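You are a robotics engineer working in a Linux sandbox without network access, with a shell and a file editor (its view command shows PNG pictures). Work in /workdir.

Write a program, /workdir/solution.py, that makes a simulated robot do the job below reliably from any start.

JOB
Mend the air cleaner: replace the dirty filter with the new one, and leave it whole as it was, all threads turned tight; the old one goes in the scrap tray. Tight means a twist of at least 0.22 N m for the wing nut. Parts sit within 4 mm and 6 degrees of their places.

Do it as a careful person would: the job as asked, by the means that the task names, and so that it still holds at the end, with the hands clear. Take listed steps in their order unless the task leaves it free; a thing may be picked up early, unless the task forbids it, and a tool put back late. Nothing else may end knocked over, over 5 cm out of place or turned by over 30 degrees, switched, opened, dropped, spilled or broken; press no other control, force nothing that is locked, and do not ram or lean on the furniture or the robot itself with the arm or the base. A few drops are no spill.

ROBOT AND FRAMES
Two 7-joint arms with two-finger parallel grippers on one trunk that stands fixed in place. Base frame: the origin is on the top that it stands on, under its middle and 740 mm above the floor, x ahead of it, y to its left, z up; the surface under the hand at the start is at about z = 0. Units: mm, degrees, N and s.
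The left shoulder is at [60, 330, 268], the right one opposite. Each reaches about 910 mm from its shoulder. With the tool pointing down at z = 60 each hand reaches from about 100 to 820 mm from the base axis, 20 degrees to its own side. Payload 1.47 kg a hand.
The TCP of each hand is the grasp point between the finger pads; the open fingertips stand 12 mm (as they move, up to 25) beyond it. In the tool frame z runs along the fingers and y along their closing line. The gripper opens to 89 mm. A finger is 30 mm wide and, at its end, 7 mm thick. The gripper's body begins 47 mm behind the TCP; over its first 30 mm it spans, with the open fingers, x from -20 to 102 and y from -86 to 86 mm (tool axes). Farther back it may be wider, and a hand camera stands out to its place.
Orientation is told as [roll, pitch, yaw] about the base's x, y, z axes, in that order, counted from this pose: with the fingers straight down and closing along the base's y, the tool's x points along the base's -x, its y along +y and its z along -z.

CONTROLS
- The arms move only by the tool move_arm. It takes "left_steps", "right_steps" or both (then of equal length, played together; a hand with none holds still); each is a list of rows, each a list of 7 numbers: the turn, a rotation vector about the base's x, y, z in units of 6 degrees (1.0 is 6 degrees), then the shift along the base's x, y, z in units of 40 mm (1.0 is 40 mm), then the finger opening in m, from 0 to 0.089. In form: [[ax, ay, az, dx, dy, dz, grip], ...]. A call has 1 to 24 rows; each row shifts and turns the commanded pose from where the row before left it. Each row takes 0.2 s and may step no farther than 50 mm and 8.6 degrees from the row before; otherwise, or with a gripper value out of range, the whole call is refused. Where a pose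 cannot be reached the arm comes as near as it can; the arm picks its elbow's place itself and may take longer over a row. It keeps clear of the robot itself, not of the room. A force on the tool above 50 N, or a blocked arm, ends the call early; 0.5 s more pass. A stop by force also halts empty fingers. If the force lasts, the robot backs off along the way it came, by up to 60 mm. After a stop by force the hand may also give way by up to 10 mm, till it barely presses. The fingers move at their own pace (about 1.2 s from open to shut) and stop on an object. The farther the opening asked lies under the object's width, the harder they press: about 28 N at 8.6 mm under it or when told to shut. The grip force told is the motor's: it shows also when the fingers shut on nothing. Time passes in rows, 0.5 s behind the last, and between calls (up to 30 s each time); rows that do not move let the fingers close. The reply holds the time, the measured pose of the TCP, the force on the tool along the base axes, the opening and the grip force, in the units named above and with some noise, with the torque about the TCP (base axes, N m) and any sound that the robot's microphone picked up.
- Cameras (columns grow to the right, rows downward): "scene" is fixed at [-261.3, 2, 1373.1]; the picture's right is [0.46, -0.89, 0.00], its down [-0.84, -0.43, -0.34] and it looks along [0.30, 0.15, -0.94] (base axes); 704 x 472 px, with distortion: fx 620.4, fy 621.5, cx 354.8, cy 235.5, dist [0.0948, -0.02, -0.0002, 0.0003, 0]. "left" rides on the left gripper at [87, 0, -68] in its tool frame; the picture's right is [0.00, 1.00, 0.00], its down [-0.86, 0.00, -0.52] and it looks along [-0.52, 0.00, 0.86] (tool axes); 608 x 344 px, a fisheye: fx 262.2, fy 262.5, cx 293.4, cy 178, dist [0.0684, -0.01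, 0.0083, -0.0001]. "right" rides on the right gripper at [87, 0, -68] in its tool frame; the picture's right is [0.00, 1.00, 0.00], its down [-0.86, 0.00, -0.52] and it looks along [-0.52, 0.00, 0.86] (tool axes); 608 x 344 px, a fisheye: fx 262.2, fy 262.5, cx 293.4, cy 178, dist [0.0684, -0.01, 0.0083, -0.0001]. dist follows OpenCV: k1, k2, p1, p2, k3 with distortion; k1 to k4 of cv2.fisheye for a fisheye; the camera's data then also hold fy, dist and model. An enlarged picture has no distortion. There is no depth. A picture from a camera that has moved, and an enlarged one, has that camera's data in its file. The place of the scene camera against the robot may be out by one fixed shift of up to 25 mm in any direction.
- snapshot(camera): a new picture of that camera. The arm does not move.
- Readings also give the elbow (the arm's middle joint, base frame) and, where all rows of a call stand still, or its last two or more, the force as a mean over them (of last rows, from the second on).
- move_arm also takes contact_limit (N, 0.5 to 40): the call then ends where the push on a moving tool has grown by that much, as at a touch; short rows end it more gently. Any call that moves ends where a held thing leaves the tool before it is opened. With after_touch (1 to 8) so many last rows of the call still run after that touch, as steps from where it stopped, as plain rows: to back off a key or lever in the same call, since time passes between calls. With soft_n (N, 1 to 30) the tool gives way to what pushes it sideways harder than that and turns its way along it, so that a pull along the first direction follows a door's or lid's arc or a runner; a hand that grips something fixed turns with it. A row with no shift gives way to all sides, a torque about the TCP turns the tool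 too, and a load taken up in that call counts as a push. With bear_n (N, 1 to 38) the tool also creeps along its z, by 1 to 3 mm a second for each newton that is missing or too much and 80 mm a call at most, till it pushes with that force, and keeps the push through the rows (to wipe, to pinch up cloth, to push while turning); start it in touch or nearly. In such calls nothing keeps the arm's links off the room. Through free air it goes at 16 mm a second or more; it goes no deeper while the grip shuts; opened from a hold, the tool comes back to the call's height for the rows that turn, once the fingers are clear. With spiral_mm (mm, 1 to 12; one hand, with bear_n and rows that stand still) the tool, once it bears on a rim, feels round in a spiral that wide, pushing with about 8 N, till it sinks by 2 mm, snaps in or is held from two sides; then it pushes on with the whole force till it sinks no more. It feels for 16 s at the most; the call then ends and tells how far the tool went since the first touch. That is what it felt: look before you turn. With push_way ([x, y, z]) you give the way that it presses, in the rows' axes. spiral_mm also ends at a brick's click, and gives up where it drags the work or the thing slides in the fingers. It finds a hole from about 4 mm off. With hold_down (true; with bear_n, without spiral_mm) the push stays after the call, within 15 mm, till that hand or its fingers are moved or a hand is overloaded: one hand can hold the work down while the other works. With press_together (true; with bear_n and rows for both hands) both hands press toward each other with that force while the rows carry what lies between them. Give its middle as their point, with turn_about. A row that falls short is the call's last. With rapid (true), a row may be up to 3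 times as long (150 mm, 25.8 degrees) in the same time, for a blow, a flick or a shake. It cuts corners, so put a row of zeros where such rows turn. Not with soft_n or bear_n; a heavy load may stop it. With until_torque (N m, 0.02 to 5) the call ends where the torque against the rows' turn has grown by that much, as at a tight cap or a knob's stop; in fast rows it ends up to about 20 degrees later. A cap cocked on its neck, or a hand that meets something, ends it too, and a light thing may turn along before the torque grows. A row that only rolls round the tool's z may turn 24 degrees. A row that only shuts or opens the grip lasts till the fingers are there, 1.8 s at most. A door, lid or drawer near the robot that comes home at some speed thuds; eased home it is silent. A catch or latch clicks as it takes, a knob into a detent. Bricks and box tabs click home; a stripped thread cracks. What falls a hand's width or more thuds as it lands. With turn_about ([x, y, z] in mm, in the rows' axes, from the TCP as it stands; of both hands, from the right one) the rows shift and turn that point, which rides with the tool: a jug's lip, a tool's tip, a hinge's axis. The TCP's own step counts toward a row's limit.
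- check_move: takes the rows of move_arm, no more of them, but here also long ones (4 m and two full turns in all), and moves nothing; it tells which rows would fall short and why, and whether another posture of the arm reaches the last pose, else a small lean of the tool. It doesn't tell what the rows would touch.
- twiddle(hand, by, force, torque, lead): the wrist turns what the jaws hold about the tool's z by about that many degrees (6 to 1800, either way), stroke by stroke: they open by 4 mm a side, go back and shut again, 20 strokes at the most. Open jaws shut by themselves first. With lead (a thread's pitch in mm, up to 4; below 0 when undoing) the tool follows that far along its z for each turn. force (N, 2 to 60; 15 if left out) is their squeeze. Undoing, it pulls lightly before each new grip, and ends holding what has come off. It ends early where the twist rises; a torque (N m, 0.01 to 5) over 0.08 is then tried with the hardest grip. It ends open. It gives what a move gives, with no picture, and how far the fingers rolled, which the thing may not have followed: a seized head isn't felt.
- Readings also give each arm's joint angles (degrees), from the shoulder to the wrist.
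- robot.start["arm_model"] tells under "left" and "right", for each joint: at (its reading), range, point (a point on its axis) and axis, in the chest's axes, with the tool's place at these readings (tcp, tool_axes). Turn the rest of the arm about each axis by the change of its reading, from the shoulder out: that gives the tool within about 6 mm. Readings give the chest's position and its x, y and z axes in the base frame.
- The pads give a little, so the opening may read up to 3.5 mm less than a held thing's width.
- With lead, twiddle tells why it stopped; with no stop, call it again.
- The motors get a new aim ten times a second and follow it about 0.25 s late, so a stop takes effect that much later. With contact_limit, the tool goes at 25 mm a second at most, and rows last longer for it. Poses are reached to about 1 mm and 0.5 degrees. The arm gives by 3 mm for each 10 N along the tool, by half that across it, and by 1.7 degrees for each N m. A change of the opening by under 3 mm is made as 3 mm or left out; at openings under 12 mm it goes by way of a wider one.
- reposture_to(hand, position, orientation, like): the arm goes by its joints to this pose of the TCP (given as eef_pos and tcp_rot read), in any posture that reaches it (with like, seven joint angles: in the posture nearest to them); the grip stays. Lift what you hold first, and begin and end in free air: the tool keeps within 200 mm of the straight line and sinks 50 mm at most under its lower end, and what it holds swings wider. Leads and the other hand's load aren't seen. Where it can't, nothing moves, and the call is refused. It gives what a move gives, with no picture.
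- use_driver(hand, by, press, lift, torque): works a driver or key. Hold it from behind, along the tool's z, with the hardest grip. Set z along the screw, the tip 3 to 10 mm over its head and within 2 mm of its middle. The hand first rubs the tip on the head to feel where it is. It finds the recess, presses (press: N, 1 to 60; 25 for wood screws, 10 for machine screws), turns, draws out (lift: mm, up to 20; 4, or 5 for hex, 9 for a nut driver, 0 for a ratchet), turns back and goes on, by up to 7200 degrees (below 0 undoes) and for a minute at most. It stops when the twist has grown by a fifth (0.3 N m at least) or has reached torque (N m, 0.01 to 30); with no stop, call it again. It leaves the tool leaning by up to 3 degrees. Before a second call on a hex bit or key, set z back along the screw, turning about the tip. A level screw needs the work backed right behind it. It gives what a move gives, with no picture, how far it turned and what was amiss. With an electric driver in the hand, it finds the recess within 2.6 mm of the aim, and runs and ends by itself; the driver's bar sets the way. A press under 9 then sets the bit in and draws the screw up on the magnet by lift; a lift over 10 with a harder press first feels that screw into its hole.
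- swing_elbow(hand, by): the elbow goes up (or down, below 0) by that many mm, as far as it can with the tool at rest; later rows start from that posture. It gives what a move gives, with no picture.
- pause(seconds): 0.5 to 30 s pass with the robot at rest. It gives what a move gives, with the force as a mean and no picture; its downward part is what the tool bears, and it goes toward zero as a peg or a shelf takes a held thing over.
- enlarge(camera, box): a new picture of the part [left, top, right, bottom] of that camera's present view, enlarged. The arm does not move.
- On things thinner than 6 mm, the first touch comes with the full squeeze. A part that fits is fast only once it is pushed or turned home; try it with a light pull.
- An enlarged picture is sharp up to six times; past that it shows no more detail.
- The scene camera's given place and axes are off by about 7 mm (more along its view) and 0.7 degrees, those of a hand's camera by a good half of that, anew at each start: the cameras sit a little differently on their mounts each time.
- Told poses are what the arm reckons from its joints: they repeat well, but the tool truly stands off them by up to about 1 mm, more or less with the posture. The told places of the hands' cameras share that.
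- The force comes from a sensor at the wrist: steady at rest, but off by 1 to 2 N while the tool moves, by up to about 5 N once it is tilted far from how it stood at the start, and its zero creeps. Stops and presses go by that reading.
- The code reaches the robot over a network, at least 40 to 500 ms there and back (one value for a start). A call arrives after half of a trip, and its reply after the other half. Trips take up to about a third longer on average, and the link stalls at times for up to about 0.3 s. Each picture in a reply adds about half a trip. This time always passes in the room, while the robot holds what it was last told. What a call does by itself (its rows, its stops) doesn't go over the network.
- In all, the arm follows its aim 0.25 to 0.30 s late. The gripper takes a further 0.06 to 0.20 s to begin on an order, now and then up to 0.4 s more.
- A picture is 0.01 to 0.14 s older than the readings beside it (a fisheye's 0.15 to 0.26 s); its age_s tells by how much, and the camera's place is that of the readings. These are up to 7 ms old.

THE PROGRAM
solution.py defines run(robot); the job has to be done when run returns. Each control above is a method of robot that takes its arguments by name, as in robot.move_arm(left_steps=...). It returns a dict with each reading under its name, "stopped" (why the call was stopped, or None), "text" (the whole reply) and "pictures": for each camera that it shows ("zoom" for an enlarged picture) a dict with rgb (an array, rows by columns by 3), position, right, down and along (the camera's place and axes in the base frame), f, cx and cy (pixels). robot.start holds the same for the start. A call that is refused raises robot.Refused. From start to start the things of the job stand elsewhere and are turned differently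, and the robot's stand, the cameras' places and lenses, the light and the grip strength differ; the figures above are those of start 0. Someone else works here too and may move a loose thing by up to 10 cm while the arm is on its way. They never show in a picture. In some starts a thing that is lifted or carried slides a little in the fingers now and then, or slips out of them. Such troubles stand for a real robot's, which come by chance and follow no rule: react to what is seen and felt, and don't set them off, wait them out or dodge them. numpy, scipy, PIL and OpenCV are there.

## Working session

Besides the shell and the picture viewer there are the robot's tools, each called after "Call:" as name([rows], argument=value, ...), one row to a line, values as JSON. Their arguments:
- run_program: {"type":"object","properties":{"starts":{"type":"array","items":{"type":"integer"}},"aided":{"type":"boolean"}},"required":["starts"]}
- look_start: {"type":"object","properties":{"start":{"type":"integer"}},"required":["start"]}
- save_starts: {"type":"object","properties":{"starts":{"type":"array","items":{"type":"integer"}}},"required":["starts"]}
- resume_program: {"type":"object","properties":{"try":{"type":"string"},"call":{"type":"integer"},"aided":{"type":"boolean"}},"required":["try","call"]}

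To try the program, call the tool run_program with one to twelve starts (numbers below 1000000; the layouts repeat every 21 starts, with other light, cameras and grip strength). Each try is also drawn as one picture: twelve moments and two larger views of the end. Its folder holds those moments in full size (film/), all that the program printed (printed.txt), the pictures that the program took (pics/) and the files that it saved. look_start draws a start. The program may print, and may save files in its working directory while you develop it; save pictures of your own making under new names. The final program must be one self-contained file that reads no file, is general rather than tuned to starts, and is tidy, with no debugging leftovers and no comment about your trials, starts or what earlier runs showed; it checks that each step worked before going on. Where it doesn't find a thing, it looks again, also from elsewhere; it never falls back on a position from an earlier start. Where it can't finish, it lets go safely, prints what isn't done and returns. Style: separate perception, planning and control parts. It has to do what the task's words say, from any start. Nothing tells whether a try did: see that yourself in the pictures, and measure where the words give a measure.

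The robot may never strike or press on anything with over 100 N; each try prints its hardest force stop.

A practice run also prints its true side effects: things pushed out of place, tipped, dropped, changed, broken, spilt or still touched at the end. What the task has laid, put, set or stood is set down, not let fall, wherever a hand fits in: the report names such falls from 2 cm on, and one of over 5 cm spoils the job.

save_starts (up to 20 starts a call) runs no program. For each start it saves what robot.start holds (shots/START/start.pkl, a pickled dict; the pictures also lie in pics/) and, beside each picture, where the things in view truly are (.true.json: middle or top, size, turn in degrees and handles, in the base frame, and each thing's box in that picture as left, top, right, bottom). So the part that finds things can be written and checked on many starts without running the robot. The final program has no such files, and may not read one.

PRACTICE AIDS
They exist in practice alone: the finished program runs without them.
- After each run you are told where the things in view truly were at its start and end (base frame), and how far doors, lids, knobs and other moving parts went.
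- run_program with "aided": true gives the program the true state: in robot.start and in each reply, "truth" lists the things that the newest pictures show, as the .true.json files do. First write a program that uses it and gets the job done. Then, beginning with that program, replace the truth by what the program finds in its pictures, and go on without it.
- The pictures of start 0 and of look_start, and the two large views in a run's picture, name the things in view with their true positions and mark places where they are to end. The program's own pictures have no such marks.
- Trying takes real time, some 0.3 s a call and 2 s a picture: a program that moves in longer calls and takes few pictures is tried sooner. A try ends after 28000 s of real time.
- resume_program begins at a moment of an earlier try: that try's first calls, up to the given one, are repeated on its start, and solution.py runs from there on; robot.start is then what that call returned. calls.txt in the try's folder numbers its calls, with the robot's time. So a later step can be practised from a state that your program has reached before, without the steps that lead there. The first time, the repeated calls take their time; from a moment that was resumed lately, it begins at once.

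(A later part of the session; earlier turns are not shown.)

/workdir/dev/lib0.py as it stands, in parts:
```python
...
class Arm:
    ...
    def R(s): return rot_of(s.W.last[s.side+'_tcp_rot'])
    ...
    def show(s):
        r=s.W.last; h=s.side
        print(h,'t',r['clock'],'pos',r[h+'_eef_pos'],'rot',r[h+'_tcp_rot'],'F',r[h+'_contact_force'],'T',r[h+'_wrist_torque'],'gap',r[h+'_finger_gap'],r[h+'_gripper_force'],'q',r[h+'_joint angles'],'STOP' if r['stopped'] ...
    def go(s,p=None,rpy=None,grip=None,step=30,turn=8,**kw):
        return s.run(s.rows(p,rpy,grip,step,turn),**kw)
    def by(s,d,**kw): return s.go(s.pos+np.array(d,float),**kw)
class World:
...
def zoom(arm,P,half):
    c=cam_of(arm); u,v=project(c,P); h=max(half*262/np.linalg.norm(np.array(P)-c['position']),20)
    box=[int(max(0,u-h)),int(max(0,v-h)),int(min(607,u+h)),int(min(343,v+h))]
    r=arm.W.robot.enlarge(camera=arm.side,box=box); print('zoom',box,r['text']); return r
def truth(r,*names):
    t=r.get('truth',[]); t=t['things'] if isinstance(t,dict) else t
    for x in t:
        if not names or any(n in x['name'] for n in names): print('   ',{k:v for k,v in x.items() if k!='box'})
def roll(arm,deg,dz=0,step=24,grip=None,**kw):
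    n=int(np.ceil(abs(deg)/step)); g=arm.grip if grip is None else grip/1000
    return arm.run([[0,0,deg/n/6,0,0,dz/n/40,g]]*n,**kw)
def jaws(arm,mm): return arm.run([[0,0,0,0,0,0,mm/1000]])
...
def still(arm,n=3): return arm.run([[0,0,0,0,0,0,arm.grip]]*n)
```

Call:
resume_program(try="012_start0", call=253, aided=true)

```text
start 0: the program ran to its end; ended at 435 s after 27 calls; force stops 0; side effects: cleaner nut is still touched; picture: runs/013_start0/film.png
truly, at the start (base frame, mm): new filter middle [114.0, 497.0, 25.0], turned -4.0 degrees; air cleaner lid middle [157.0, 170.0, 71.0], turned -90.0 degrees; sealing washer middle [157.0, 170.0, 91.0], turned -90.0 degrees; wing nut middle [157.0, 170.0, 107.0], turned -90.0 degrees; cleaner scrap top [217.0, -110.0, 4.0], turned -90.0 degrees; air cleaner leaflet middle [510.0, 110.0, 133.0], turned -88.0 degrees; scrap tray middle [217.0, -110.0, 20.0], turned -90.0 degrees
truly, at the end (base frame, mm): new filter middle [242.0, 427.0, 25.0], turned -48.0 degrees; air cleaner lid middle [156.0, 170.0, 67.0], turned -90.0 degrees; sealing washer middle [157.0, 170.0, 87.0], turned -93.0 degrees; wing nut middle [156.0, 171.0, 128.0], turned -89.0 degrees; dirty filter middle [218.0, -111.0, 29.0], turned -90.0 degrees; cleaner scrap top [217.0, -110.0, 4.0], turned -90.0 degrees; scrap tray middle [217.0, -110.0, 20.0], turned -90.0 degrees; air cleaner leaflet middle [510.0, 110.0, 133.0], turned -88.0 degrees
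13.5 pos [157.2, 169.5, 128.4] rot [0.0, -0.1, 180.0] F [0.2, 0.3, -0.2] T [-0.04, 0.01, 0.0] gap 24.9 28.1 q [66.0, 14.5, 13.6, 116.5, -4.3, 49.4, 82.1]   
zoom [233, 162, 351, 280] 4.88 times; it has an f, cx and cy of its own
    {'name': 'sealing washer', 'centre': [156.0, 170.0, 106.0], 'size': [26.0, 26.0, 9.0], 'yaw': -90.0, 'tilt': 1, 'foot_top_z': [101.0, 111.0]}
right t 415.0 pos [157.2, 169.5, 128.3] rot [0.0, -0.1, 180.0] F [0.1, 0.4, -0.3] T [-0.04, 0.03, 0.0] gap 40.0 0.1 q [66.0, 14.5, 13.6, 116.5, -4.3, 49.4, 82.1]   
right t 416.1 pos [156.9, 168.9, 168.5] rot [-0.1, -0.1, 179.9] F [-0.1, 0.1, -0.5] T [-0.01, -0.01, -0.01] gap 40.0 0.2 q [65.6, 11.0, 14.2, 113.9, -3.1, 55.3, 81.3]   
right t 419.0 pos [299.9, -99.4, 159.1] rot [0.0, 0.1, -179.9] F [0.2, 0.2, -0.6] T [-0.02, 0.03, 0.0] gap 62.1 0.0 q [49.0, -21.7, -5.0, 150.4, -2.5, 51.2, 45.8]   
right t 422.1 pos [339.3, -268.1, 70.1] rot [-0.1, 0.2, -88.9] F [0.2, 0.2, -0.3] T [-0.02, 0.04, 0.0] gap 62.1 0.0 q [49.0, -22.6, -41.8, 164.2, -25.6, 35.8, -60.5]   
right t 424.4 pos [340.7, -268.7, 28.6] rot [0.1, -0.4, -89.1] F [-0.2, 0.0, -0.1] T [0.02, -0.01, 0.0] gap 62.1 0.0 q [53.8, -10.3, -46.4, 165.5, -20.4, 22.9, -64.1]   
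right t 426.4 pos [340.6, -268.7, 28.6] rot [0.1, -0.4, -89.1] F [-0.2, 0.0, 0.2] T [0.0, 0.0, 0.0] gap 45.5 27.3 q [53.7, -10.3, -46.3, 165.5, -20.5, 22.9, -64.0]   
zoom [216, 170, 367, 321] 3.61 times; it has an f, cx and cy of its own
    {'name': 'wing nut', 'centre': [341.0, -269.0, 12.0], 'size': [46.0, 14.0, 24.0], 'yaw': -179.0, 'tilt': 1, 'foot_top_z': [0.0, 24.0]}
right t 428.1 pos [339.7, -269.0, 148.3] rot [0.1, -0.4, -89.0] F [0.0, -0.1, -0.5] T [0.01, 0.02, 0.0] gap 45.5 27.5 q [47.3, -37.2, -34.9, 158.3, -25.1, 56.3, -58.1]   
right t 430.9 pos [229.9, 0.4, 150.6] rot [0.2, 0.4, -19.9] F [0.4, 0.2, -0.5] T [-0.01, 0.06, 0.0] gap 45.5 27.2 q [88.2, -14.1, -25.3, 144.0, -7.4, 48.8, -91.7]   
right t 432.4 pos [229.7, 0.1, 149.7] rot [0.1, -0.1, -0.1] F [0.3, 0.2, -0.3] T [-0.02, 0.04, 0.0] gap 45.5 28.1 q [62.0, -12.7, 0.8, 144.2, 0.2, 48.4, -117.2]   
   elbow [53.0, -341.1, 565.0]
right t 434.6 pos [156.6, 170.7, 145.1] rot [0.0, 0.0, 0.3] F [0.1, 0.1, -0.3] T [0.0, 0.02, 0.0] gap 45.5 27.4 q [69.2, 13.1, 10.5, 115.1, -3.0, 52.1, -99.0]   
zoom [223, 153, 360, 291] 4.14 times; it has an f, cx and cy of its own
    {'name': 'wing nut', 'centre': [156.0, 171.0, 128.0], 'size': [46.0, 14.0, 24.0], 'yaw': -89.0, 'tilt': 1, 'foot_top_z': [116.0, 141.0]}
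```

```bash
cd /workdir; cat runs/013*/printed.txt | sed 's/STOP.*/STOP/' | cut -c1-200 | head -20; python3 dev/m.py 013 c=3 w=400; tail -2 runs/013*/calls.txt
```

```text
right t 390.4 pos [157.5, 169.7, 97.3] rot [0.1, 0.0, 180.0] F [0.4, 0.4, -0.2] T [-0.05, 0.06, 0.0] gap 64.1 0.0 q [60.5, 18.2, 19.4, 117.8, -8.4, 45.3, 85.0]   
right t 391.7 pos [157.1, 168.9, 156.9] rot [0.0, 0.0, 180.0] F [0.2, 0.3, -0.5] T [-0.04, 0.03, 0.0] gap 64.1 0.2 q [59.5, 12.4, 20.6, 114.7, -5.4, 53.8, 82.9]   
right t 394.6 pos [300.3, -99.1, 160.2] rot [-0.1, -0.1, 179.9] F [0.2, 0.2, -0.1] T [-0.04, 0.04, -0.01] gap 44.1 0.0 q [41.3, -21.6, 2.4, 150.1, 1.3, 51.4, 42.7]   
right t 397.1 pos [341.8, -339.8, 69.9] rot [0.0, 0.0, 180.0] F [0.3, 0.5, -0.5] T [-0.07, 0.05, 0.0] gap 44.1 0.1 q [19.6, -20.3, -24.9, 165.6, -15.3, 33.9, 8.9]   
right t 399.5 pos [341.9, -338.1, 27.0] rot [0.2, 0.0, 180.0] F [0.3, 0.4, -0.2] T [-0.05, 0.05, 0.01] gap 44.1 0.1 q [22.2, -9.0, -26.7, 166.9, -11.6, 21.5, 6.6]   
right t 401.4 pos [341.8, -338.1, 27.1] rot [0.2, 0.1, 180.0] F [0.3, 0.3, -0.1] T [-0.05, 0.05, 0.01] gap 24.9 28.1 q [22.1, -9.0, -26.7, 166.9, -11.6, 21.5, 6.6]   
zoom [230, 178, 359, 307] 4.33 times; it has an f, cx and cy of its own
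    {'name': 'sealing washer', 'centre': [342.0, -338.0, 5.0], 'size': [26.0, 26.0, 9.0], 'yaw': -90.0, 'tilt': 1, 'foot_top_z': [0.0, 9.0]}
right t 403.1 pos [341.2, -338.3, 147.3] rot [0.2, 0.1, 180.0] F [0.1, 0.1, -0.5] T [0.0, 0.01, -0.01] gap 24.9 28.1 q [19.9, -34.6, -22.0, 159.9, -15.6, 53.6, 10.9]   
right t 406.1 pos [230.1, 0.7, 149.7] rot [-0.1, -0.1, 180.0] F [0.0, 0.4, -0.4] T [-0.04, 0.0, 0.0] gap 24.9 27.8 q [45.9, -13.0, 16.6, 143.9, 5.1, 48.7, 58.8]   
right t 407.3 pos [230.1, 0.3, 150.2] rot [-0.1, -0.1, 179.9] F [0.0, 0.3, -0.5] T [-0.03, 0.0, 0.0] gap 24.9 27.5 q [58.7, -12.6, 3.9, 144.0, 1.3, 48.6, 61.7]   
   elbow [49.9, -338.8, 564.9]
right t 409.4 pos [156.8, 169.7, 138.9] rot [0.0, -0.1, 180.0] F [0.1, 0.2, -0.5] T [-0.01, 0.02, 0.01] gap 24.9 28.2 q [66.1, 13.6, 13.7, 115.7, -4.0, 51.1, 81.9]   
zoom [232, 166, 353, 287] 4.72 times; it has an f, cx and cy of its own
    {'name': 'sealing washer', 'centre': [156.0, 170.0, 117.0], 'size': [26.0, 26.0, 9.0], 'yaw': -90.0, 'tilt': 1, 'foot_top_z': [112.0, 121.0]}
right t 412.2 pos [157.2, 169.3, 128.0] rot [0.0, -0.1, 180.0] F [0.3, 0.2, -0.4] T [-0.03, 0.05, 0.0] gap 24.9 27.9 q [66.0, 14.5, 13.6, 116.5, -4.3, 49.4, 82.1] STOP
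right t 413.5 pos [157.2, 169.5, 128.4] rot [0.0, -0.1, 180.0] F [0.2, 0.3, -0.2] T [-0.04, 0.01, 0.0] gap 24.9 28.1 q [66.0, 14.5, 13.6, 116.5, -4.3, 49.4, 82.1]   
zoom [233, 162, 351, 280] 4.88 times; it has an f, cx and cy of its own
    {'name': 'sealing washer', 'centre': [156.0, 170.0, 106.0], 'size': [26.0, 26.0, 9.0], 'yaw': -90.0, 'tilt': 1, 'foot_top_z': [101.0, 111.0]}
right t 415.0 pos [157.2, 169.5, 128.3] rot [0.0, -0.1, 180.0] F [0.1, 0.4, -0.3] T [-0.04, 0.03, 0.0] gap 40.0 0.1 q [66.0, 14.5, 13.6, 116.5, -4.3, 49.4, 82.1]   
/workdir/runs/013_start0 6
279 434.6 s move_arm
280 434.8 s enlarge
```

View /workdir/dev/v.png

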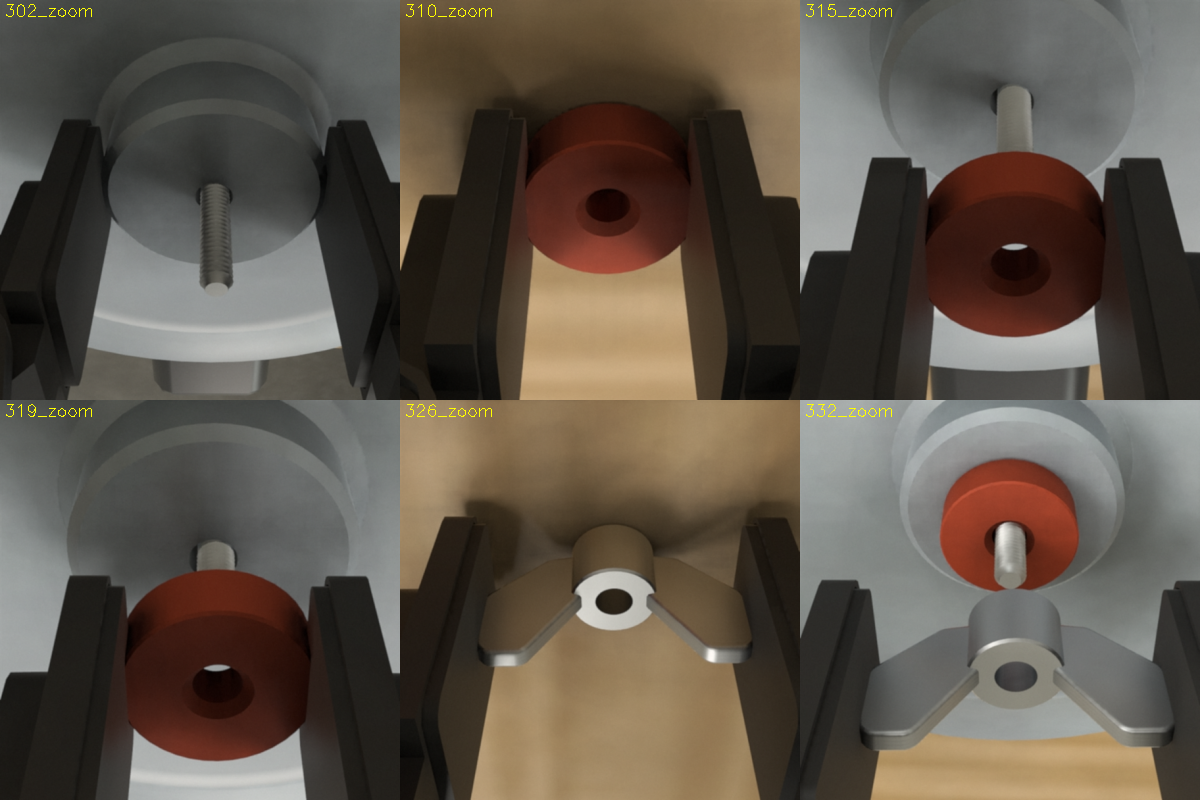

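```bash
cd /workdir; cat > dev/e12.py <<'E'
def run(robot):
    W=World(robot); R=W.R; L=W.L; R.grip=0.0
    def say(r): print('    >',' | '.join(l for l in r['text'].split('\n') if not l.startswith(('left_','right_','chest','clock','right joints'))))
    truth(robot.start,'nut','lid','new')
    R.go([158,169,137],[0,0,0])
    r=R.by([0,0,-14],step=1,contact_limit=3); t=zoom(R,[157,170,105],35); truth(t,'nut')
    r=R.run([[0,0,0,0,0,0,0]]*6,bear_n=5,soft_n=1); say(r); t=zoom(R,[157,170,105],35); truth(t,'nut')
    r=R.run([[0,0,-15/6,0,0,0,0]]*12,bear_n=5,soft_n=1); say(r); t=zoom(R,[157,170,105],35); truth(t,'nut')
    r=R.by([0,0,5],step=1,contact_limit=7); still(R); say(r); t=zoom(R,[157,170,105],35); truth(t,'nut')
E
cat dev/lib0.py dev/e12.py > solution.py
```

```text
(no output)
```

Call:
resume_program(try="013_start0", call=280, aided=true)

```text
start 0: the program ran to its end; ended at 447 s after 10 calls; force stops 0; side effects: cleaner nut is still touched; picture: runs/014_start0/film.png
truly, at the start (base frame, mm): new filter middle [114.0, 497.0, 25.0], turned -4.0 degrees; air cleaner lid middle [157.0, 170.0, 71.0], turned -90.0 degrees; sealing washer middle [157.0, 170.0, 91.0], turned -90.0 degrees; wing nut middle [157.0, 170.0, 107.0], turned -90.0 degrees; cleaner scrap top [217.0, -110.0, 4.0], turned -90.0 degrees; air cleaner leaflet middle [510.0, 110.0, 133.0], turned -88.0 degrees; scrap tray middle [217.0, -110.0, 20.0], turned -90.0 degrees
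truly, at the end (base frame, mm): new filter middle [242.0, 427.0, 25.0], turned -48.0 degrees; air cleaner lid middle [156.0, 170.0, 67.0], turned -90.0 degrees; sealing washer middle [157.0, 170.0, 87.0], turned -93.0 degrees; wing nut middle [157.0, 170.0, 112.0], turned 90.0 degrees; dirty filter middle [218.0, -111.0, 29.0], turned -90.0 degrees; cleaner scrap top [217.0, -110.0, 4.0], turned -90.0 degrees; scrap tray middle [217.0, -110.0, 20.0], turned -90.0 degrees; air cleaner leaflet middle [510.0, 110.0, 133.0], turned -88.0 degrees
}
    {'name': 'wing nut', 'centre': [156.0, 170.0, 129.0], 'size': [46.0, 14.0, 24.0], 'yaw': -89.0, 'tilt': 1, 'foot_top_z': [116.0, 141.0]}
right t 435.6 pos [158.1, 168.6, 137.2] rot [0.0, -0.1, -0.3] F [0.0, 0.0, -0.5] T [0.01, 0.01, 0.01] gap 45.5 27.4 q [69.0, 13.4, 10.4, 116.1, -3.2, 50.7, -98.5]   
right t 438.0 pos [157.9, 169.5, 130.1] rot [0.1, -0.1, -0.3] F [-0.1, 1.0, 0.1] T [-0.01, -0.02, 0.01] gap 45.5 27.4 q [69.0, 14.2, 10.4, 116.4, -3.5, 49.6, -98.3] STOP stopped in row 9 (right hand): the force on the tool changed by as much as was asked; the commanded pose now lies on the row's line, as far along as the tool got 
zoom [222, 158, 366, 303] 3.88 times; it has an f, cx and cy of its own
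    {'name': 'wing nut', 'centre': [157.0, 170.0, 113.0], 'size': [46.0, 14.0, 24.0], 'yaw': -90.0, 'tilt': 0, 'foot_top_z': [101.0, 125.0]}
right t 440.1 pos [158.0, 169.5, 130.0] rot [0.1, 0.3, -0.3] F [0.5, 1.5, 4.5] T [-0.07, 0.01, 0.0] gap 45.5 28.0 q [68.8, 14.2, 10.6, 116.4, -3.1, 49.6, -98.7]   
    > 
zoom [222, 159, 366, 303] 3.88 times; it has an f, cx and cy of its own
    {'name': 'wing nut', 'centre': [157.0, 170.0, 113.0], 'size': [46.0, 14.0, 24.0], 'yaw': -90.0, 'tilt': 0, 'foot_top_z': [101.0, 125.0]}
right t 443.4 pos [157.3, 169.5, 129.3] rot [-0.1, 0.3, -179.9] F [0.3, 2.2, 3.8] T [-0.13, 0.05, 0.03] gap 45.5 26.9 q [83.6, 14.0, -4.7, 116.6, 1.2, 49.3, 78.1]   
    > 
zoom [220, 162, 364, 306] 3.87 times; it has an f, cx and cy of its own
    {'name': 'wing nut', 'centre': [157.0, 170.0, 112.0], 'size': [46.0, 14.0, 24.0], 'yaw': 90.0, 'tilt': 0, 'foot_top_z': [100.0, 124.0]}
right t 445.4 pos [157.3, 169.5, 129.3] rot [-0.1, 0.3, -179.9] F [-0.4, 3.6, -0.5] T [0.01, 0.03, 0.0] gap 45.5 27.0 q [83.5, 14.0, -4.6, 116.6, 1.2, 49.3, 78.1] STOP stopped in row 5 (right hand): the force on the tool changed by as much as was asked; the commanded pose now lies on the row's line, as far along as the tool got 
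right t 446.7 pos [157.3, 169.5, 129.3] rot [-0.1, 0.3, -179.9] F [-0.6, 3.7, -0.5] T [0.0, 0.01, 0.0] gap 45.5 27.8 q [83.5, 14.0, -4.6, 116.6, 1.2, 49.3, 78.1]   
    > stopped in row 5 (right hand): the force on the tool changed by as much as was asked; the commanded pose now lies on the row's line, as far along as the tool got
zoom [220, 162, 364, 306] 3.87 times; it has an f, cx and cy of its own
    {'name': 'wing nut', 'centre': [157.0, 170.0, 112.0], 'size': [46.0, 14.0, 24.0], 'yaw': 90.0, 'tilt': 0, 'foot_top_z': [100.0, 124.0]}
```

```bash
cd /workdir; cat runs/014*/printed.txt | sed 's/q \[.*STOP.*/STOP/' | cut -c1-250 | head -30; python3 dev/m.py 014 c=5 w=280; tail -2 runs/014*/calls.txt
```

```text
    {'name': 'new filter', 'centre': [242.0, 427.0, 25.0], 'size': [138.0, 138.0, 50.0], 'yaw': -48.0, 'tilt': 0, 'foot_top_z': [0.0, 50.0]}
    {'name': 'air cleaner lid', 'centre': [156.0, 170.0, 67.0], 'size': [199.0, 199.0, 31.0], 'yaw': -90.0, 'tilt': 1, 'foot_top_z': [50.0, 83.0]}
    {'name': 'wing nut', 'centre': [156.0, 170.0, 129.0], 'size': [46.0, 14.0, 24.0], 'yaw': -89.0, 'tilt': 1, 'foot_top_z': [116.0, 141.0]}
right t 435.6 pos [158.1, 168.6, 137.2] rot [0.0, -0.1, -0.3] F [0.0, 0.0, -0.5] T [0.01, 0.01, 0.01] gap 45.5 27.4 q [69.0, 13.4, 10.4, 116.1, -3.2, 50.7, -98.5]   
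right t 438.0 pos [157.9, 169.5, 130.1] rot [0.1, -0.1, -0.3] F [-0.1, 1.0, 0.1] T [-0.01, -0.02, 0.01] gap 45.5 27.4 STOP
zoom [222, 158, 366, 303] 3.88 times; it has an f, cx and cy of its own
    {'name': 'wing nut', 'centre': [157.0, 170.0, 113.0], 'size': [46.0, 14.0, 24.0], 'yaw': -90.0, 'tilt': 0, 'foot_top_z': [101.0, 125.0]}
right t 440.1 pos [158.0, 169.5, 130.0] rot [0.1, 0.3, -0.3] F [0.5, 1.5, 4.5] T [-0.07, 0.01, 0.0] gap 45.5 28.0 q [68.8, 14.2, 10.6, 116.4, -3.1, 49.6, -98.7]   
    > 
zoom [222, 159, 366, 303] 3.88 times; it has an f, cx and cy of its own
    {'name': 'wing nut', 'centre': [157.0, 170.0, 113.0], 'size': [46.0, 14.0, 24.0], 'yaw': -90.0, 'tilt': 0, 'foot_top_z': [101.0, 125.0]}
right t 443.4 pos [157.3, 169.5, 129.3] rot [-0.1, 0.3, -179.9] F [0.3, 2.2, 3.8] T [-0.13, 0.05, 0.03] gap 45.5 26.9 q [83.6, 14.0, -4.7, 116.6, 1.2, 49.3, 78.1]   
    > 
zoom [220, 162, 364, 306] 3.87 times; it has an f, cx and cy of its own
    {'name': 'wing nut', 'centre': [157.0, 170.0, 112.0], 'size': [46.0, 14.0, 24.0], 'yaw': 90.0, 'tilt': 0, 'foot_top_z': [100.0, 124.0]}
right t 445.4 pos [157.3, 169.5, 129.3] rot [-0.1, 0.3, -179.9] F [-0.4, 3.6, -0.5] T [0.01, 0.03, 0.0] gap 45.5 27.0 STOP
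right t 446.7 pos [157.3, 169.5, 129.3] rot [-0.1, 0.3, -179.9] F [-0.6, 3.7, -0.5] T [0.0, 0.01, 0.0] gap 45.5 27.8 q [83.5, 14.0, -4.6, 116.6, 1.2, 49.3, 78.1]   
    > stopped in row 5 (right hand): the force on the tool changed by as much as was asked; the commanded pose now lies on the row's line, as far along as the tool got
zoom [220, 162, 364, 306] 3.87 times; it has an f, cx and cy of its own
    {'name': 'wing nut', 'centre': [157.0, 170.0, 112.0], 'size': [46.0, 14.0, 24.0], 'yaw': 90.0, 'tilt': 0, 'foot_top_z': [100.0, 124.0]}
/workdir/runs/014_start0 5
289 446.7 s move_arm
290 446.9 s enlarge
```

View /workdir/dev/v.png

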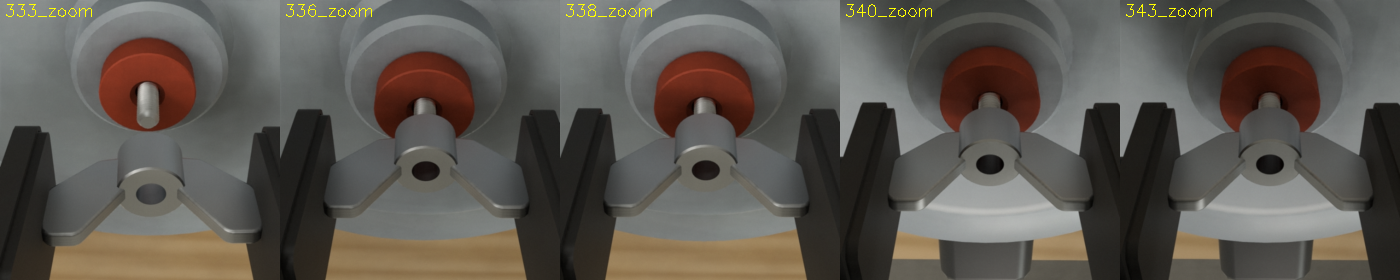

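```bash
cd /workdir; cat > dev/e13.py <<'E'
def run(robot):
    W=World(robot); R=W.R; L=W.L; R.grip=0.0
    def say(r): print('    >',' | '.join(l for l in r['text'].split('\n') if not l.startswith(('left_','right_','chest','clock','right joints'))))
    import io,contextlib
    for k in range(26):
        with contextlib.redirect_stdout(io.StringIO()):
            R.run([[0,0,0,0,0,0,.056]]*2+[[0,0,22.5/6,0,0,0,.056]]*8+[[0,0,0,0,0,0,0]])
            r=R.run([[0,0,-15/6,0,0,-0.5/12/40,0]]*12,until_torque=0.12)
        print(k,end=' '); R.show()
        if r['stopped']: break
    say(r)
    still(R)
    t=zoom(R,[157,170,100],35); truth(t,'nut')
    for i in range(22):
        r=R.run([[0,0,-2/6,0,0,0,0]]*2+[[0,0,0,0,0,0,0]]*2); say(r)
        if r['right_finger_gap']<40: break
    t=zoom(R,[157,170,100],35); truth(t,'nut')
E
cat dev/lib0.py dev/e13.py > solution.py
```

```text
(no output)
```

Call:
resume_program(try="014_start0", call=290, aided=true)

```text
start 0: the program ran to its end; ended at 558 s after 37 calls; force stops 0; side effects: cleaner nut is still touched; picture: runs/015_start0/film.png
truly, at the start (base frame, mm): new filter middle [114.0, 497.0, 25.0], turned -4.0 degrees; air cleaner lid middle [157.0, 170.0, 71.0], turned -90.0 degrees; sealing washer middle [157.0, 170.0, 91.0], turned -90.0 degrees; wing nut middle [157.0, 170.0, 107.0], turned -90.0 degrees; cleaner scrap top [217.0, -110.0, 4.0], turned -90.0 degrees; air cleaner leaflet middle [510.0, 110.0, 133.0], turned -88.0 degrees; scrap tray middle [217.0, -110.0, 20.0], turned -90.0 degrees
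truly, at the end (base frame, mm): new filter middle [242.0, 427.0, 25.0], turned -48.0 degrees; air cleaner lid middle [156.0, 170.0, 67.0], turned -90.0 degrees; sealing washer middle [157.0, 170.0, 87.0], turned -93.0 degrees; wing nut middle [157.0, 170.0, 107.0], turned -89.0 degrees; dirty filter middle [218.0, -111.0, 29.0], turned -90.0 degrees; cleaner scrap top [217.0, -110.0, 4.0], turned -90.0 degrees; scrap tray middle [217.0, -110.0, 20.0], turned -90.0 degrees; air cleaner leaflet middle [510.0, 110.0, 133.0], turned -88.0 degrees
zoom [222, 157, 362, 296] 4.02 times; it has an f, cx and cy of its own
    {'name': 'wing nut', 'centre': [157.0, 170.0, 107.0], 'size': [46.0, 14.0, 24.0], 'yaw': -79.0, 'tilt': 0, 'foot_top_z': [95.0, 119.0]}
right t 539.8 pos [157.4, 169.6, 129.6] rot [0.1, 0.3, -172.7] F [0.3, 0.6, 0.2] T [-0.07, 0.01, 0.27] gap 46.1 27.6 q [68.5, 14.3, 11.2, 116.4, -4.1, 49.7, 74.7]   
    > 
right t 541.3 pos [157.4, 169.6, 129.6] rot [0.1, 0.4, -176.8] F [0.2, 0.5, 0.4] T [-0.07, -0.02, 0.3] gap 46.1 27.4 q [68.9, 14.3, 10.8, 116.3, -3.9, 49.7, 78.7]   
    > 
right t 542.8 pos [157.4, 169.7, 129.6] rot [0.1, 0.4, 179.2] F [0.2, 0.3, 0.4] T [-0.04, 0.0, 0.26] gap 46.1 27.1 q [69.3, 14.3, 10.4, 116.3, -3.8, 49.7, 82.6]   
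    > 
right t 544.3 pos [157.2, 169.7, 129.6] rot [0.1, 0.4, 175.5] F [-0.2, 0.4, 0.7] T [-0.07, 0.0, 0.45] gap 46.1 27.2 q [69.7, 14.3, 10.0, 116.3, -3.7, 49.8, 86.2]   
    > 
right t 545.8 pos [156.8, 169.8, 129.5] rot [0.1, 0.4, 171.3] F [-0.2, 0.4, 0.6] T [-0.09, -0.03, 0.31] gap 46.1 26.6 q [70.1, 14.3, 9.6, 116.2, -3.6, 49.8, 90.4]   
    > 
right t 547.3 pos [156.5, 169.9, 129.5] rot [0.1, 0.3, 167.2] F [-0.4, 3.1, 0.3] T [-0.07, 0.02, 0.2] gap 45.5 25.4 q [70.5, 14.3, 9.2, 116.2, -3.4, 49.8, 94.4]   
    > 
right t 548.8 pos [156.8, 169.9, 129.5] rot [0.0, 0.3, 162.8] F [-0.1, 1.0, 0.5] T [-0.07, -0.01, 0.11] gap 45.2 24.2 q [70.8, 14.2, 8.7, 116.3, -3.1, 49.7, 98.5]   
    > 
right t 550.8 pos [156.8, 169.9, 129.6] rot [0.1, 0.3, 158.7] F [-0.2, 0.7, 0.5] T [-0.14, 0.01, -0.01] gap 44.4 27.3 q [71.2, 14.3, 8.3, 116.2, -3.0, 49.8, 102.5]   
    > 
right t 552.3 pos [157.0, 169.9, 129.6] rot [0.2, 0.3, 154.6] F [0.0, 0.2, 0.3] T [-0.07, -0.01, -0.07] gap 43.2 24.3 q [71.6, 14.3, 7.9, 116.1, -2.9, 50.0, 106.5]   
    > 
right t 554.3 pos [156.9, 170.0, 129.7] rot [0.1, 0.2, 150.2] F [-0.6, 0.9, 0.5] T [-0.09, -0.02, -0.29] gap 42.0 26.9 q [72.0, 14.3, 7.5, 116.1, -2.7, 50.0, 110.7]   
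    > 
right t 555.8 pos [156.9, 170.1, 129.8] rot [0.1, 0.2, 146.6] F [-0.1, 0.6, 0.5] T [-0.06, 0.03, -0.21] gap 40.3 23.3 q [72.3, 14.3, 7.1, 116.0, -2.5, 50.0, 114.3]   
    > 
right t 557.3 pos [157.1, 170.0, 129.9] rot [0.2, 0.3, 142.1] F [0.1, 0.1, 0.4] T [-0.07, -0.01, -0.3] gap 38.3 22.8 q [72.7, 14.3, 6.7, 116.0, -2.4, 50.1, 118.6]   
    > 
zoom [223, 156, 363, 296] 4.02 times; it has an f, cx and cy of its own
    {'name': 'wing nut', 'centre': [157.0, 170.0, 107.0], 'size': [46.0, 14.0, 24.0], 'yaw': -89.0, 'tilt': 0, 'foot_top_z': [95.0, 119.0]}
```

```bash
cd /workdir; cat runs/015*/printed.txt | sed 's/q \[.*\]//' | grep -v '^    > $' | cut -c1-200 | head -60
```

```text
0 right t 454.9 pos [157.6, 169.6, 129.2] rot [0.1, 0.3, -180.0] F [1.1, 4.8, -0.1] T [-0.07, -0.04, 0.04] gap 45.5 27.3    
1 right t 463.2 pos [157.8, 169.8, 129.1] rot [0.1, 0.4, -179.9] F [1.3, 4.5, -0.2] T [-0.09, 0.04, 0.04] gap 45.5 27.7    
2 right t 471.3 pos [158.4, 169.5, 129.7] rot [-0.1, 0.5, -179.8] F [2.1, 5.9, -0.2] T [-0.12, -0.04, 0.02] gap 45.5 27.6    
3 right t 479.4 pos [157.7, 169.5, 129.4] rot [0.1, 0.5, -179.9] F [0.4, 4.5, 0.2] T [-0.04, 0.02, 0.01] gap 45.5 27.4    
4 right t 487.8 pos [157.7, 169.7, 129.3] rot [0.1, 0.4, -179.9] F [0.7, 4.2, -0.2] T [-0.08, -0.01, 0.03] gap 45.5 27.6    
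5 right t 495.9 pos [157.9, 169.7, 129.5] rot [0.1, 0.4, 179.8] F [1.2, 6.1, 0.1] T [-0.28, -0.03, 0.03] gap 45.5 27.3    
6 right t 503.9 pos [158.1, 169.5, 129.5] rot [0.1, 0.4, 180.0] F [1.0, 4.5, 0.2] T [-0.1, 0.01, 0.02] gap 46.1 27.1    
7 right t 512.1 pos [157.6, 169.5, 129.5] rot [0.1, 0.5, -180.0] F [1.2, 4.8, 0.2] T [-0.12, -0.02, 0.04] gap 46.1 27.0    
8 right t 520.4 pos [158.1, 169.4, 129.1] rot [-0.1, 0.3, -179.9] F [0.8, 4.9, 0.1] T [-0.07, -0.05, 0.04] gap 46.1 26.9    
9 right t 528.7 pos [157.5, 169.6, 129.4] rot [0.2, 0.6, 179.9] F [0.4, 4.5, 0.2] T [-0.15, 0.01, 0.04] gap 46.1 27.0    
10 right t 536.8 pos [157.4, 169.6, 129.7] rot [0.1, 0.3, -169.6] F [-0.2, 1.6, 0.5] T [-0.06, 0.02, -0.17] gap 46.1 26.9  STOP stopped in row 12 (right hand): the torque grew by the amount asked; the
    > stopped in row 12 (right hand): the torque grew by the amount asked; the commanded pose is now the measured one
right t 538.1 pos [157.4, 169.6, 129.7] rot [0.1, 0.3, -169.6] F [-0.3, 1.1, 0.3] T [-0.08, 0.02, -0.14] gap 46.1 27.2    
zoom [222, 157, 362, 296] 4.02 times; it has an f, cx and cy of its own
    {'name': 'wing nut', 'centre': [157.0, 170.0, 107.0], 'size': [46.0, 14.0, 24.0], 'yaw': -79.0, 'tilt': 0, 'foot_top_z': [95.0, 119.0]}
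right t 539.8 pos [157.4, 169.6, 129.6] rot [0.1, 0.3, -172.7] F [0.3, 0.6, 0.2] T [-0.07, 0.01, 0.27] gap 46.1 27.6    
right t 541.3 pos [157.4, 169.6, 129.6] rot [0.1, 0.4, -176.8] F [0.2, 0.5, 0.4] T [-0.07, -0.02, 0.3] gap 46.1 27.4    
right t 542.8 pos [157.4, 169.7, 129.6] rot [0.1, 0.4, 179.2] F [0.2, 0.3, 0.4] T [-0.04, 0.0, 0.26] gap 46.1 27.1    
right t 544.3 pos [157.2, 169.7, 129.6] rot [0.1, 0.4, 175.5] F [-0.2, 0.4, 0.7] T [-0.07, 0.0, 0.45] gap 46.1 27.2    
right t 545.8 pos [156.8, 169.8, 129.5] rot [0.1, 0.4, 171.3] F [-0.2, 0.4, 0.6] T [-0.09, -0.03, 0.31] gap 46.1 26.6    
right t 547.3 pos [156.5, 169.9, 129.5] rot [0.1, 0.3, 167.2] F [-0.4, 3.1, 0.3] T [-0.07, 0.02, 0.2] gap 45.5 25.4    
right t 548.8 pos [156.8, 169.9, 129.5] rot [0.0, 0.3, 162.8] F [-0.1, 1.0, 0.5] T [-0.07, -0.01, 0.11] gap 45.2 24.2    
right t 550.8 pos [156.8, 169.9, 129.6] rot [0.1, 0.3, 158.7] F [-0.2, 0.7, 0.5] T [-0.14, 0.01, -0.01] gap 44.4 27.3    
right t 552.3 pos [157.0, 169.9, 129.6] rot [0.2, 0.3, 154.6] F [0.0, 0.2, 0.3] T [-0.07, -0.01, -0.07] gap 43.2 24.3    
right t 554.3 pos [156.9, 170.0, 129.7] rot [0.1, 0.2, 150.2] F [-0.6, 0.9, 0.5] T [-0.09, -0.02, -0.29] gap 42.0 26.9    
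right t 555.8 pos [156.9, 170.1, 129.8] rot [0.1, 0.2, 146.6] F [-0.1, 0.6, 0.5] T [-0.06, 0.03, -0.21] gap 40.3 23.3    
right t 557.3 pos [157.1, 170.0, 129.9] rot [0.2, 0.3, 142.1] F [0.1, 0.1, 0.4] T [-0.07, -0.01, -0.3] gap 38.3 22.8    
zoom [223, 156, 363, 296] 4.02 times; it has an f, cx and cy of its own
    {'name': 'wing nut', 'centre': [157.0, 170.0, 107.0], 'size': [46.0, 14.0, 24.0], 'yaw': -89.0, 'tilt': 0, 'foot_top_z': [95.0, 119.0]}
```

```bash
cd /workdir; cat > dev/e14.py <<'E'
def run(robot):
    W=World(robot); R=W.R; L=W.L; R.grip=0.0
    def say(r):
        s=' | '.join(l for l in r['text'].split('\n') if not l.startswith(('left_','right_','chest','clock','right joints')))
        if s: print('    >',s)
    def nut(): truth(robot.snapshot(camera='right'),'nut')
    jaws(R,58); R.go([157.3,169.6,123],[0,0,-90]); jaws(R,0); still(R); zoom(R,[157,170,105],35)
    for i in range(6):
        r=R.run([[0,0,5/6,0,0,0,0]]*2+[[0,0,0,0,0,0,0]]*2); say(r); nut()
    roll(R,20); nut()
    for i in range(30):
        r=R.run([[0,0,-2.5/6,0,0,0,0]]*2+[[0,0,0,0,0,0,0]]*2); say(r); nut()
        if r['right_finger_gap']>25: break
    t=zoom(R,[157,170,100],35)
E
cat dev/lib0.py dev/e14.py > solution.py
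```

```text
(no output)
```

Call:
resume_program(try="015_start0", call=327, aided=true)

```text
start 0: the program ran to its end; ended at 619 s after 68 calls; force stops 0; side effects: cleaner nut is still touched; picture: runs/016_start0/film.png
truly, at the start (base frame, mm): new filter middle [114.0, 497.0, 25.0], turned -4.0 degrees; air cleaner lid middle [157.0, 170.0, 71.0], turned -90.0 degrees; sealing washer middle [157.0, 170.0, 91.0], turned -90.0 degrees; wing nut middle [157.0, 170.0, 107.0], turned -90.0 degrees; cleaner scrap top [217.0, -110.0, 4.0], turned -90.0 degrees; air cleaner leaflet middle [510.0, 110.0, 133.0], turned -88.0 degrees; scrap tray middle [217.0, -110.0, 20.0], turned -90.0 degrees
truly, at the end (base frame, mm): new filter middle [242.0, 427.0, 25.0], turned -48.0 degrees; air cleaner lid middle [156.0, 170.0, 67.0], turned -90.0 degrees; sealing washer middle [157.0, 170.0, 87.0], turned -93.0 degrees; wing nut middle [157.0, 170.0, 107.0], turned -91.0 degrees; dirty filter middle [218.0, -111.0, 29.0], turned -90.0 degrees; cleaner scrap top [217.0, -110.0, 4.0], turned -90.0 degrees; scrap tray middle [217.0, -110.0, 20.0], turned -90.0 degrees; air cleaner leaflet middle [510.0, 110.0, 133.0], turned -88.0 degrees
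.6, 170.0, 123.5] rot [-0.1, 0.2, -94.6] F [2.4, 1.6, 0.2] T [-0.06, -0.01, 0.16] gap 15.1 27.3 q [58.4, 15.6, 21.6, 116.7, -7.4, 48.8, -1.3]   
    {'name': 'wing nut', 'centre': [157.0, 170.0, 107.0], 'size': [46.0, 14.0, 24.0], 'yaw': -83.0, 'tilt': 0, 'foot_top_z': [95.0, 119.0]}
right t 607.9 pos [157.7, 170.2, 123.4] rot [-0.1, 0.2, -99.6] F [0.7, 0.8, 0.1] T [-0.07, -0.01, 0.16] gap 15.7 28.6 q [59.0, 15.5, 21.0, 116.8, -7.2, 48.7, 3.7]   
    {'name': 'wing nut', 'centre': [157.0, 170.0, 107.0], 'size': [46.0, 14.0, 24.0], 'yaw': -83.0, 'tilt': 0, 'foot_top_z': [95.0, 119.0]}
right t 609.5 pos [157.6, 169.8, 123.4] rot [-0.2, 0.1, -104.4] F [0.8, 0.6, 0.3] T [-0.07, 0.03, 0.28] gap 15.7 28.0 q [59.4, 15.5, 20.5, 116.7, -6.9, 48.8, 8.2]   
    {'name': 'wing nut', 'centre': [157.0, 170.0, 107.0], 'size': [46.0, 14.0, 24.0], 'yaw': -84.0, 'tilt': 0, 'foot_top_z': [95.0, 119.0]}
right t 611.2 pos [157.6, 169.8, 123.4] rot [-0.1, 0.1, -109.5] F [0.4, 0.5, 0.2] T [-0.07, 0.02, 0.25] gap 15.7 28.1 q [60.0, 15.4, 19.9, 116.8, -6.8, 48.8, 13.2]   
    {'name': 'wing nut', 'centre': [157.0, 170.0, 107.0], 'size': [46.0, 14.0, 24.0], 'yaw': -89.0, 'tilt': 0, 'foot_top_z': [95.0, 119.0]}
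right t 613.0 pos [157.6, 169.7, 123.4] rot [-0.1, 0.2, -113.2] F [0.8, -0.5, 0.4] T [-0.04, -0.01, 0.98] gap 16.5 28.4 q [60.4, 15.3, 19.5, 116.9, -6.7, 48.7, 16.9]   
    {'name': 'wing nut', 'centre': [157.0, 170.0, 107.0], 'size': [46.0, 14.0, 24.0], 'yaw': -90.0, 'tilt': 0, 'foot_top_z': [95.0, 119.0]}
right t 614.7 pos [157.5, 170.0, 123.4] rot [0.0, 0.2, -117.6] F [1.4, 0.8, 0.1] T [-0.1, 0.01, 1.37] gap 19.1 28.1 q [61.0, 15.3, 19.0, 116.8, -6.7, 48.7, 21.4]   
    {'name': 'wing nut', 'centre': [157.0, 170.0, 107.0], 'size': [46.0, 14.0, 24.0], 'yaw': -91.0, 'tilt': 0, 'foot_top_z': [95.0, 119.0]}
right t 616.4 pos [157.5, 170.4, 123.3] rot [0.0, 0.1, -122.1] F [1.3, 3.1, 0.0] T [-0.1, 0.0, 1.58] gap 22.3 27.5 q [61.5, 15.5, 18.5, 116.6, -6.5, 48.9, 25.7]   
    {'name': 'wing nut', 'centre': [157.0, 170.0, 107.0], 'size': [46.0, 14.0, 24.0], 'yaw': -91.0, 'tilt': 0, 'foot_top_z': [95.0, 119.0]}
right t 618.1 pos [157.5, 170.2, 123.2] rot [0.1, 0.2, -126.6] F [1.8, 0.2, 0.7] T [-0.02, 0.02, 1.86] gap 25.5 27.5 q [62.0, 15.3, 18.0, 116.7, -6.4, 48.8, 30.2]   
    {'name': 'wing nut', 'centre': [157.0, 170.0, 107.0], 'size': [46.0, 14.0, 24.0], 'yaw': -91.0, 'tilt': 0, 'foot_top_z': [95.0, 119.0]}
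zoom [220, 163, 365, 308] 3.83 times; it has an f, cx and cy of its own
```

```bash
cd /workdir; cat runs/016*/printed.txt | sed "s/q \[.*\]//; s/{'name.*'yaw': \([-0-9.]*\).*/ nut \1/; s/right t.*rot/rot/" | tr '\n' ' ' | sed 's/rot \[/\nrot [/g' | tr -s ' '| cut -c1-200 | head -60
```

```text
rot [0.2, 0.3, 142.6] F [0.0, 0.4, 0.1] T [-0.05, 0.02, 0.0] gap 58.0 0.0 
rot [-0.1, 0.2, -89.9] F [0.0, 0.5, 0.2] T [-0.07, 0.0, 0.0] gap 58.0 0.0 
rot [-0.1, 0.2, -90.1] F [1.7, 0.7, 0.3] T [-0.07, -0.02, 0.01] gap 14.5 28.6 
rot [-0.1, 0.2, -90.1] F [2.4, 0.5, 0.2] T [-0.06, -0.05, 0.01] gap 14.5 27.8 zoom [217, 166, 367, 316] 3.66 times; it has an f, cx and cy of its own 
rot [0.0, 0.2, -80.5] F [0.8, 0.4, 0.1] T [-0.07, 0.0, -0.18] gap 15.1 27.8 nut -89.0 
rot [0.1, 0.2, -70.2] F [0.3, 0.6, 0.3] T [-0.08, 0.0, -0.13] gap 15.7 27.7 nut -89.0 
rot [0.0, 0.2, -60.4] F [0.2, 0.7, 0.4] T [-0.08, 0.04, -0.16] gap 15.7 27.8 nut -80.0 
rot [0.0, 0.2, -50.2] F [0.1, 1.0, 0.3] T [-0.11, 0.01, -0.07] gap 15.7 27.6 nut -70.0 
rot [0.0, 0.0, -40.2] F [0.0, 0.6, 0.4] T [-0.06, 0.01, -0.01] gap 15.7 27.7 nut -60.0 
rot [0.0, 0.0, -29.9] F [-0.2, 0.8, 0.6] T [-0.1, 0.02, -0.02] gap 15.7 28.1 nut -50.0 
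rot [0.0, 0.0, -10.1] F [0.7, 0.5, 0.3] T [-0.1, 0.02, 0.01] gap 15.7 27.7 nut -30.0 
rot [-0.1, -0.1, -15.1] F [-0.2, 0.9, 0.3] T [-0.13, 0.01, 0.02] gap 15.7 28.0 nut -35.0 
rot [-0.1, -0.1, -19.9] F [0.0, 0.7, 0.1] T [-0.11, -0.01, 0.03] gap 15.7 28.3 nut -40.0 
rot [-0.1, -0.2, -24.9] F [0.2, 0.6, -0.1] T [-0.08, 0.01, 0.02] gap 15.7 27.9 nut -45.0 
rot [-0.1, -0.2, -29.8] F [-0.3, 0.7, 0.2] T [-0.1, 0.02, 0.02] gap 15.7 27.9 nut -50.0 
rot [-0.1, -0.2, -34.8] F [0.3, 0.6, 0.3] T [-0.08, 0.05, 0.02] gap 15.7 27.9 nut -55.0 
rot [-0.1, -0.2, -39.9] F [0.3, 0.6, 0.3] T [-0.07, 0.03, 0.01] gap 15.7 27.7 nut -60.0 
rot [-0.2, -0.2, -45.0] F [0.1, 0.8, 0.0] T [-0.1, 0.08, 0.04] gap 15.7 28.1 nut -65.0 
rot [-0.1, 0.1, -49.9] F [0.5, 0.9, 0.4] T [-0.1, 0.08, 0.11] gap 15.7 28.0 nut -69.0 
rot [-0.2, 0.1, -54.7] F [0.2, 1.1, 0.1] T [-0.1, 0.04, 0.04] gap 15.7 27.8 nut -69.0 
rot [-0.2, 0.0, -59.8] F [0.2, 0.4, 0.3] T [-0.09, 0.03, 0.01] gap 15.1 27.8 nut -69.0 
rot [-0.2, 0.0, -65.0] F [0.2, 0.9, 0.2] T [-0.09, 0.05, -0.03] gap 14.8 28.2 nut -69.0 
rot [-0.3, 0.1, -69.8] F [0.5, 1.1, 0.3] T [-0.11, 0.07, 0.12] gap 14.5 27.6 nut -70.0 
rot [-0.2, 0.1, -74.5] F [0.1, 0.9, 0.3] T [-0.08, 0.0, 0.16] gap 14.5 27.2 nut -73.0 
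rot [-0.2, 0.1, -79.5] F [0.3, 0.9, 0.1] T [-0.07, 0.04, 0.16] gap 14.8 27.9 nut -77.0 
rot [-0.1, 0.1, -84.5] F [0.2, 0.6, 0.3] T [-0.05, -0.05, 0.25] gap 14.8 27.7 nut -81.0 
rot [-0.2, 0.1, -89.6] F [0.3, 0.8, 0.3] T [-0.11, 0.04, 0.23] gap 14.8 27.4 nut -83.0 
rot [-0.1, 0.2, -94.6] F [2.4, 1.6, 0.2] T [-0.06, -0.01, 0.16] gap 15.1 27.3 nut -83.0 
rot [-0.1, 0.2, -99.6] F [0.7, 0.8, 0.1] T [-0.07, -0.01, 0.16] gap 15.7 28.6 nut -83.0 
rot [-0.2, 0.1, -104.4] F [0.8, 0.6, 0.3] T [-0.07, 0.03, 0.28] gap 15.7 28.0 nut -84.0 
rot [-0.1, 0.1, -109.5] F [0.4, 0.5, 0.2] T [-0.07, 0.02, 0.25] gap 15.7 28.1 nut -89.0 
rot [-0.1, 0.2, -113.2] F [0.8, -0.5, 0.4] T [-0.04, -0.01, 0.98] gap 16.5 28.4 nut -90.0 
rot [0.0, 0.2, -117.6] F [1.4, 0.8, 0.1] T [-0.1, 0.01, 1.37] gap 19.1 28.1 nut -91.0 
rot [0.0, 0.1, -122.1] F [1.3, 3.1, 0.0] T [-0.1, 0.0, 1.58] gap 22.3 27.5 nut -91.0 
rot [0.1, 0.2, -126.6] F [1.8, 0.2, 0.7] T [-0.02, 0.02, 1.86] gap 25.5 27.5 nut -91.0 zoom [220, 163, 365, 308] 3.83 times; it has an f, cx and cy of its own 
```

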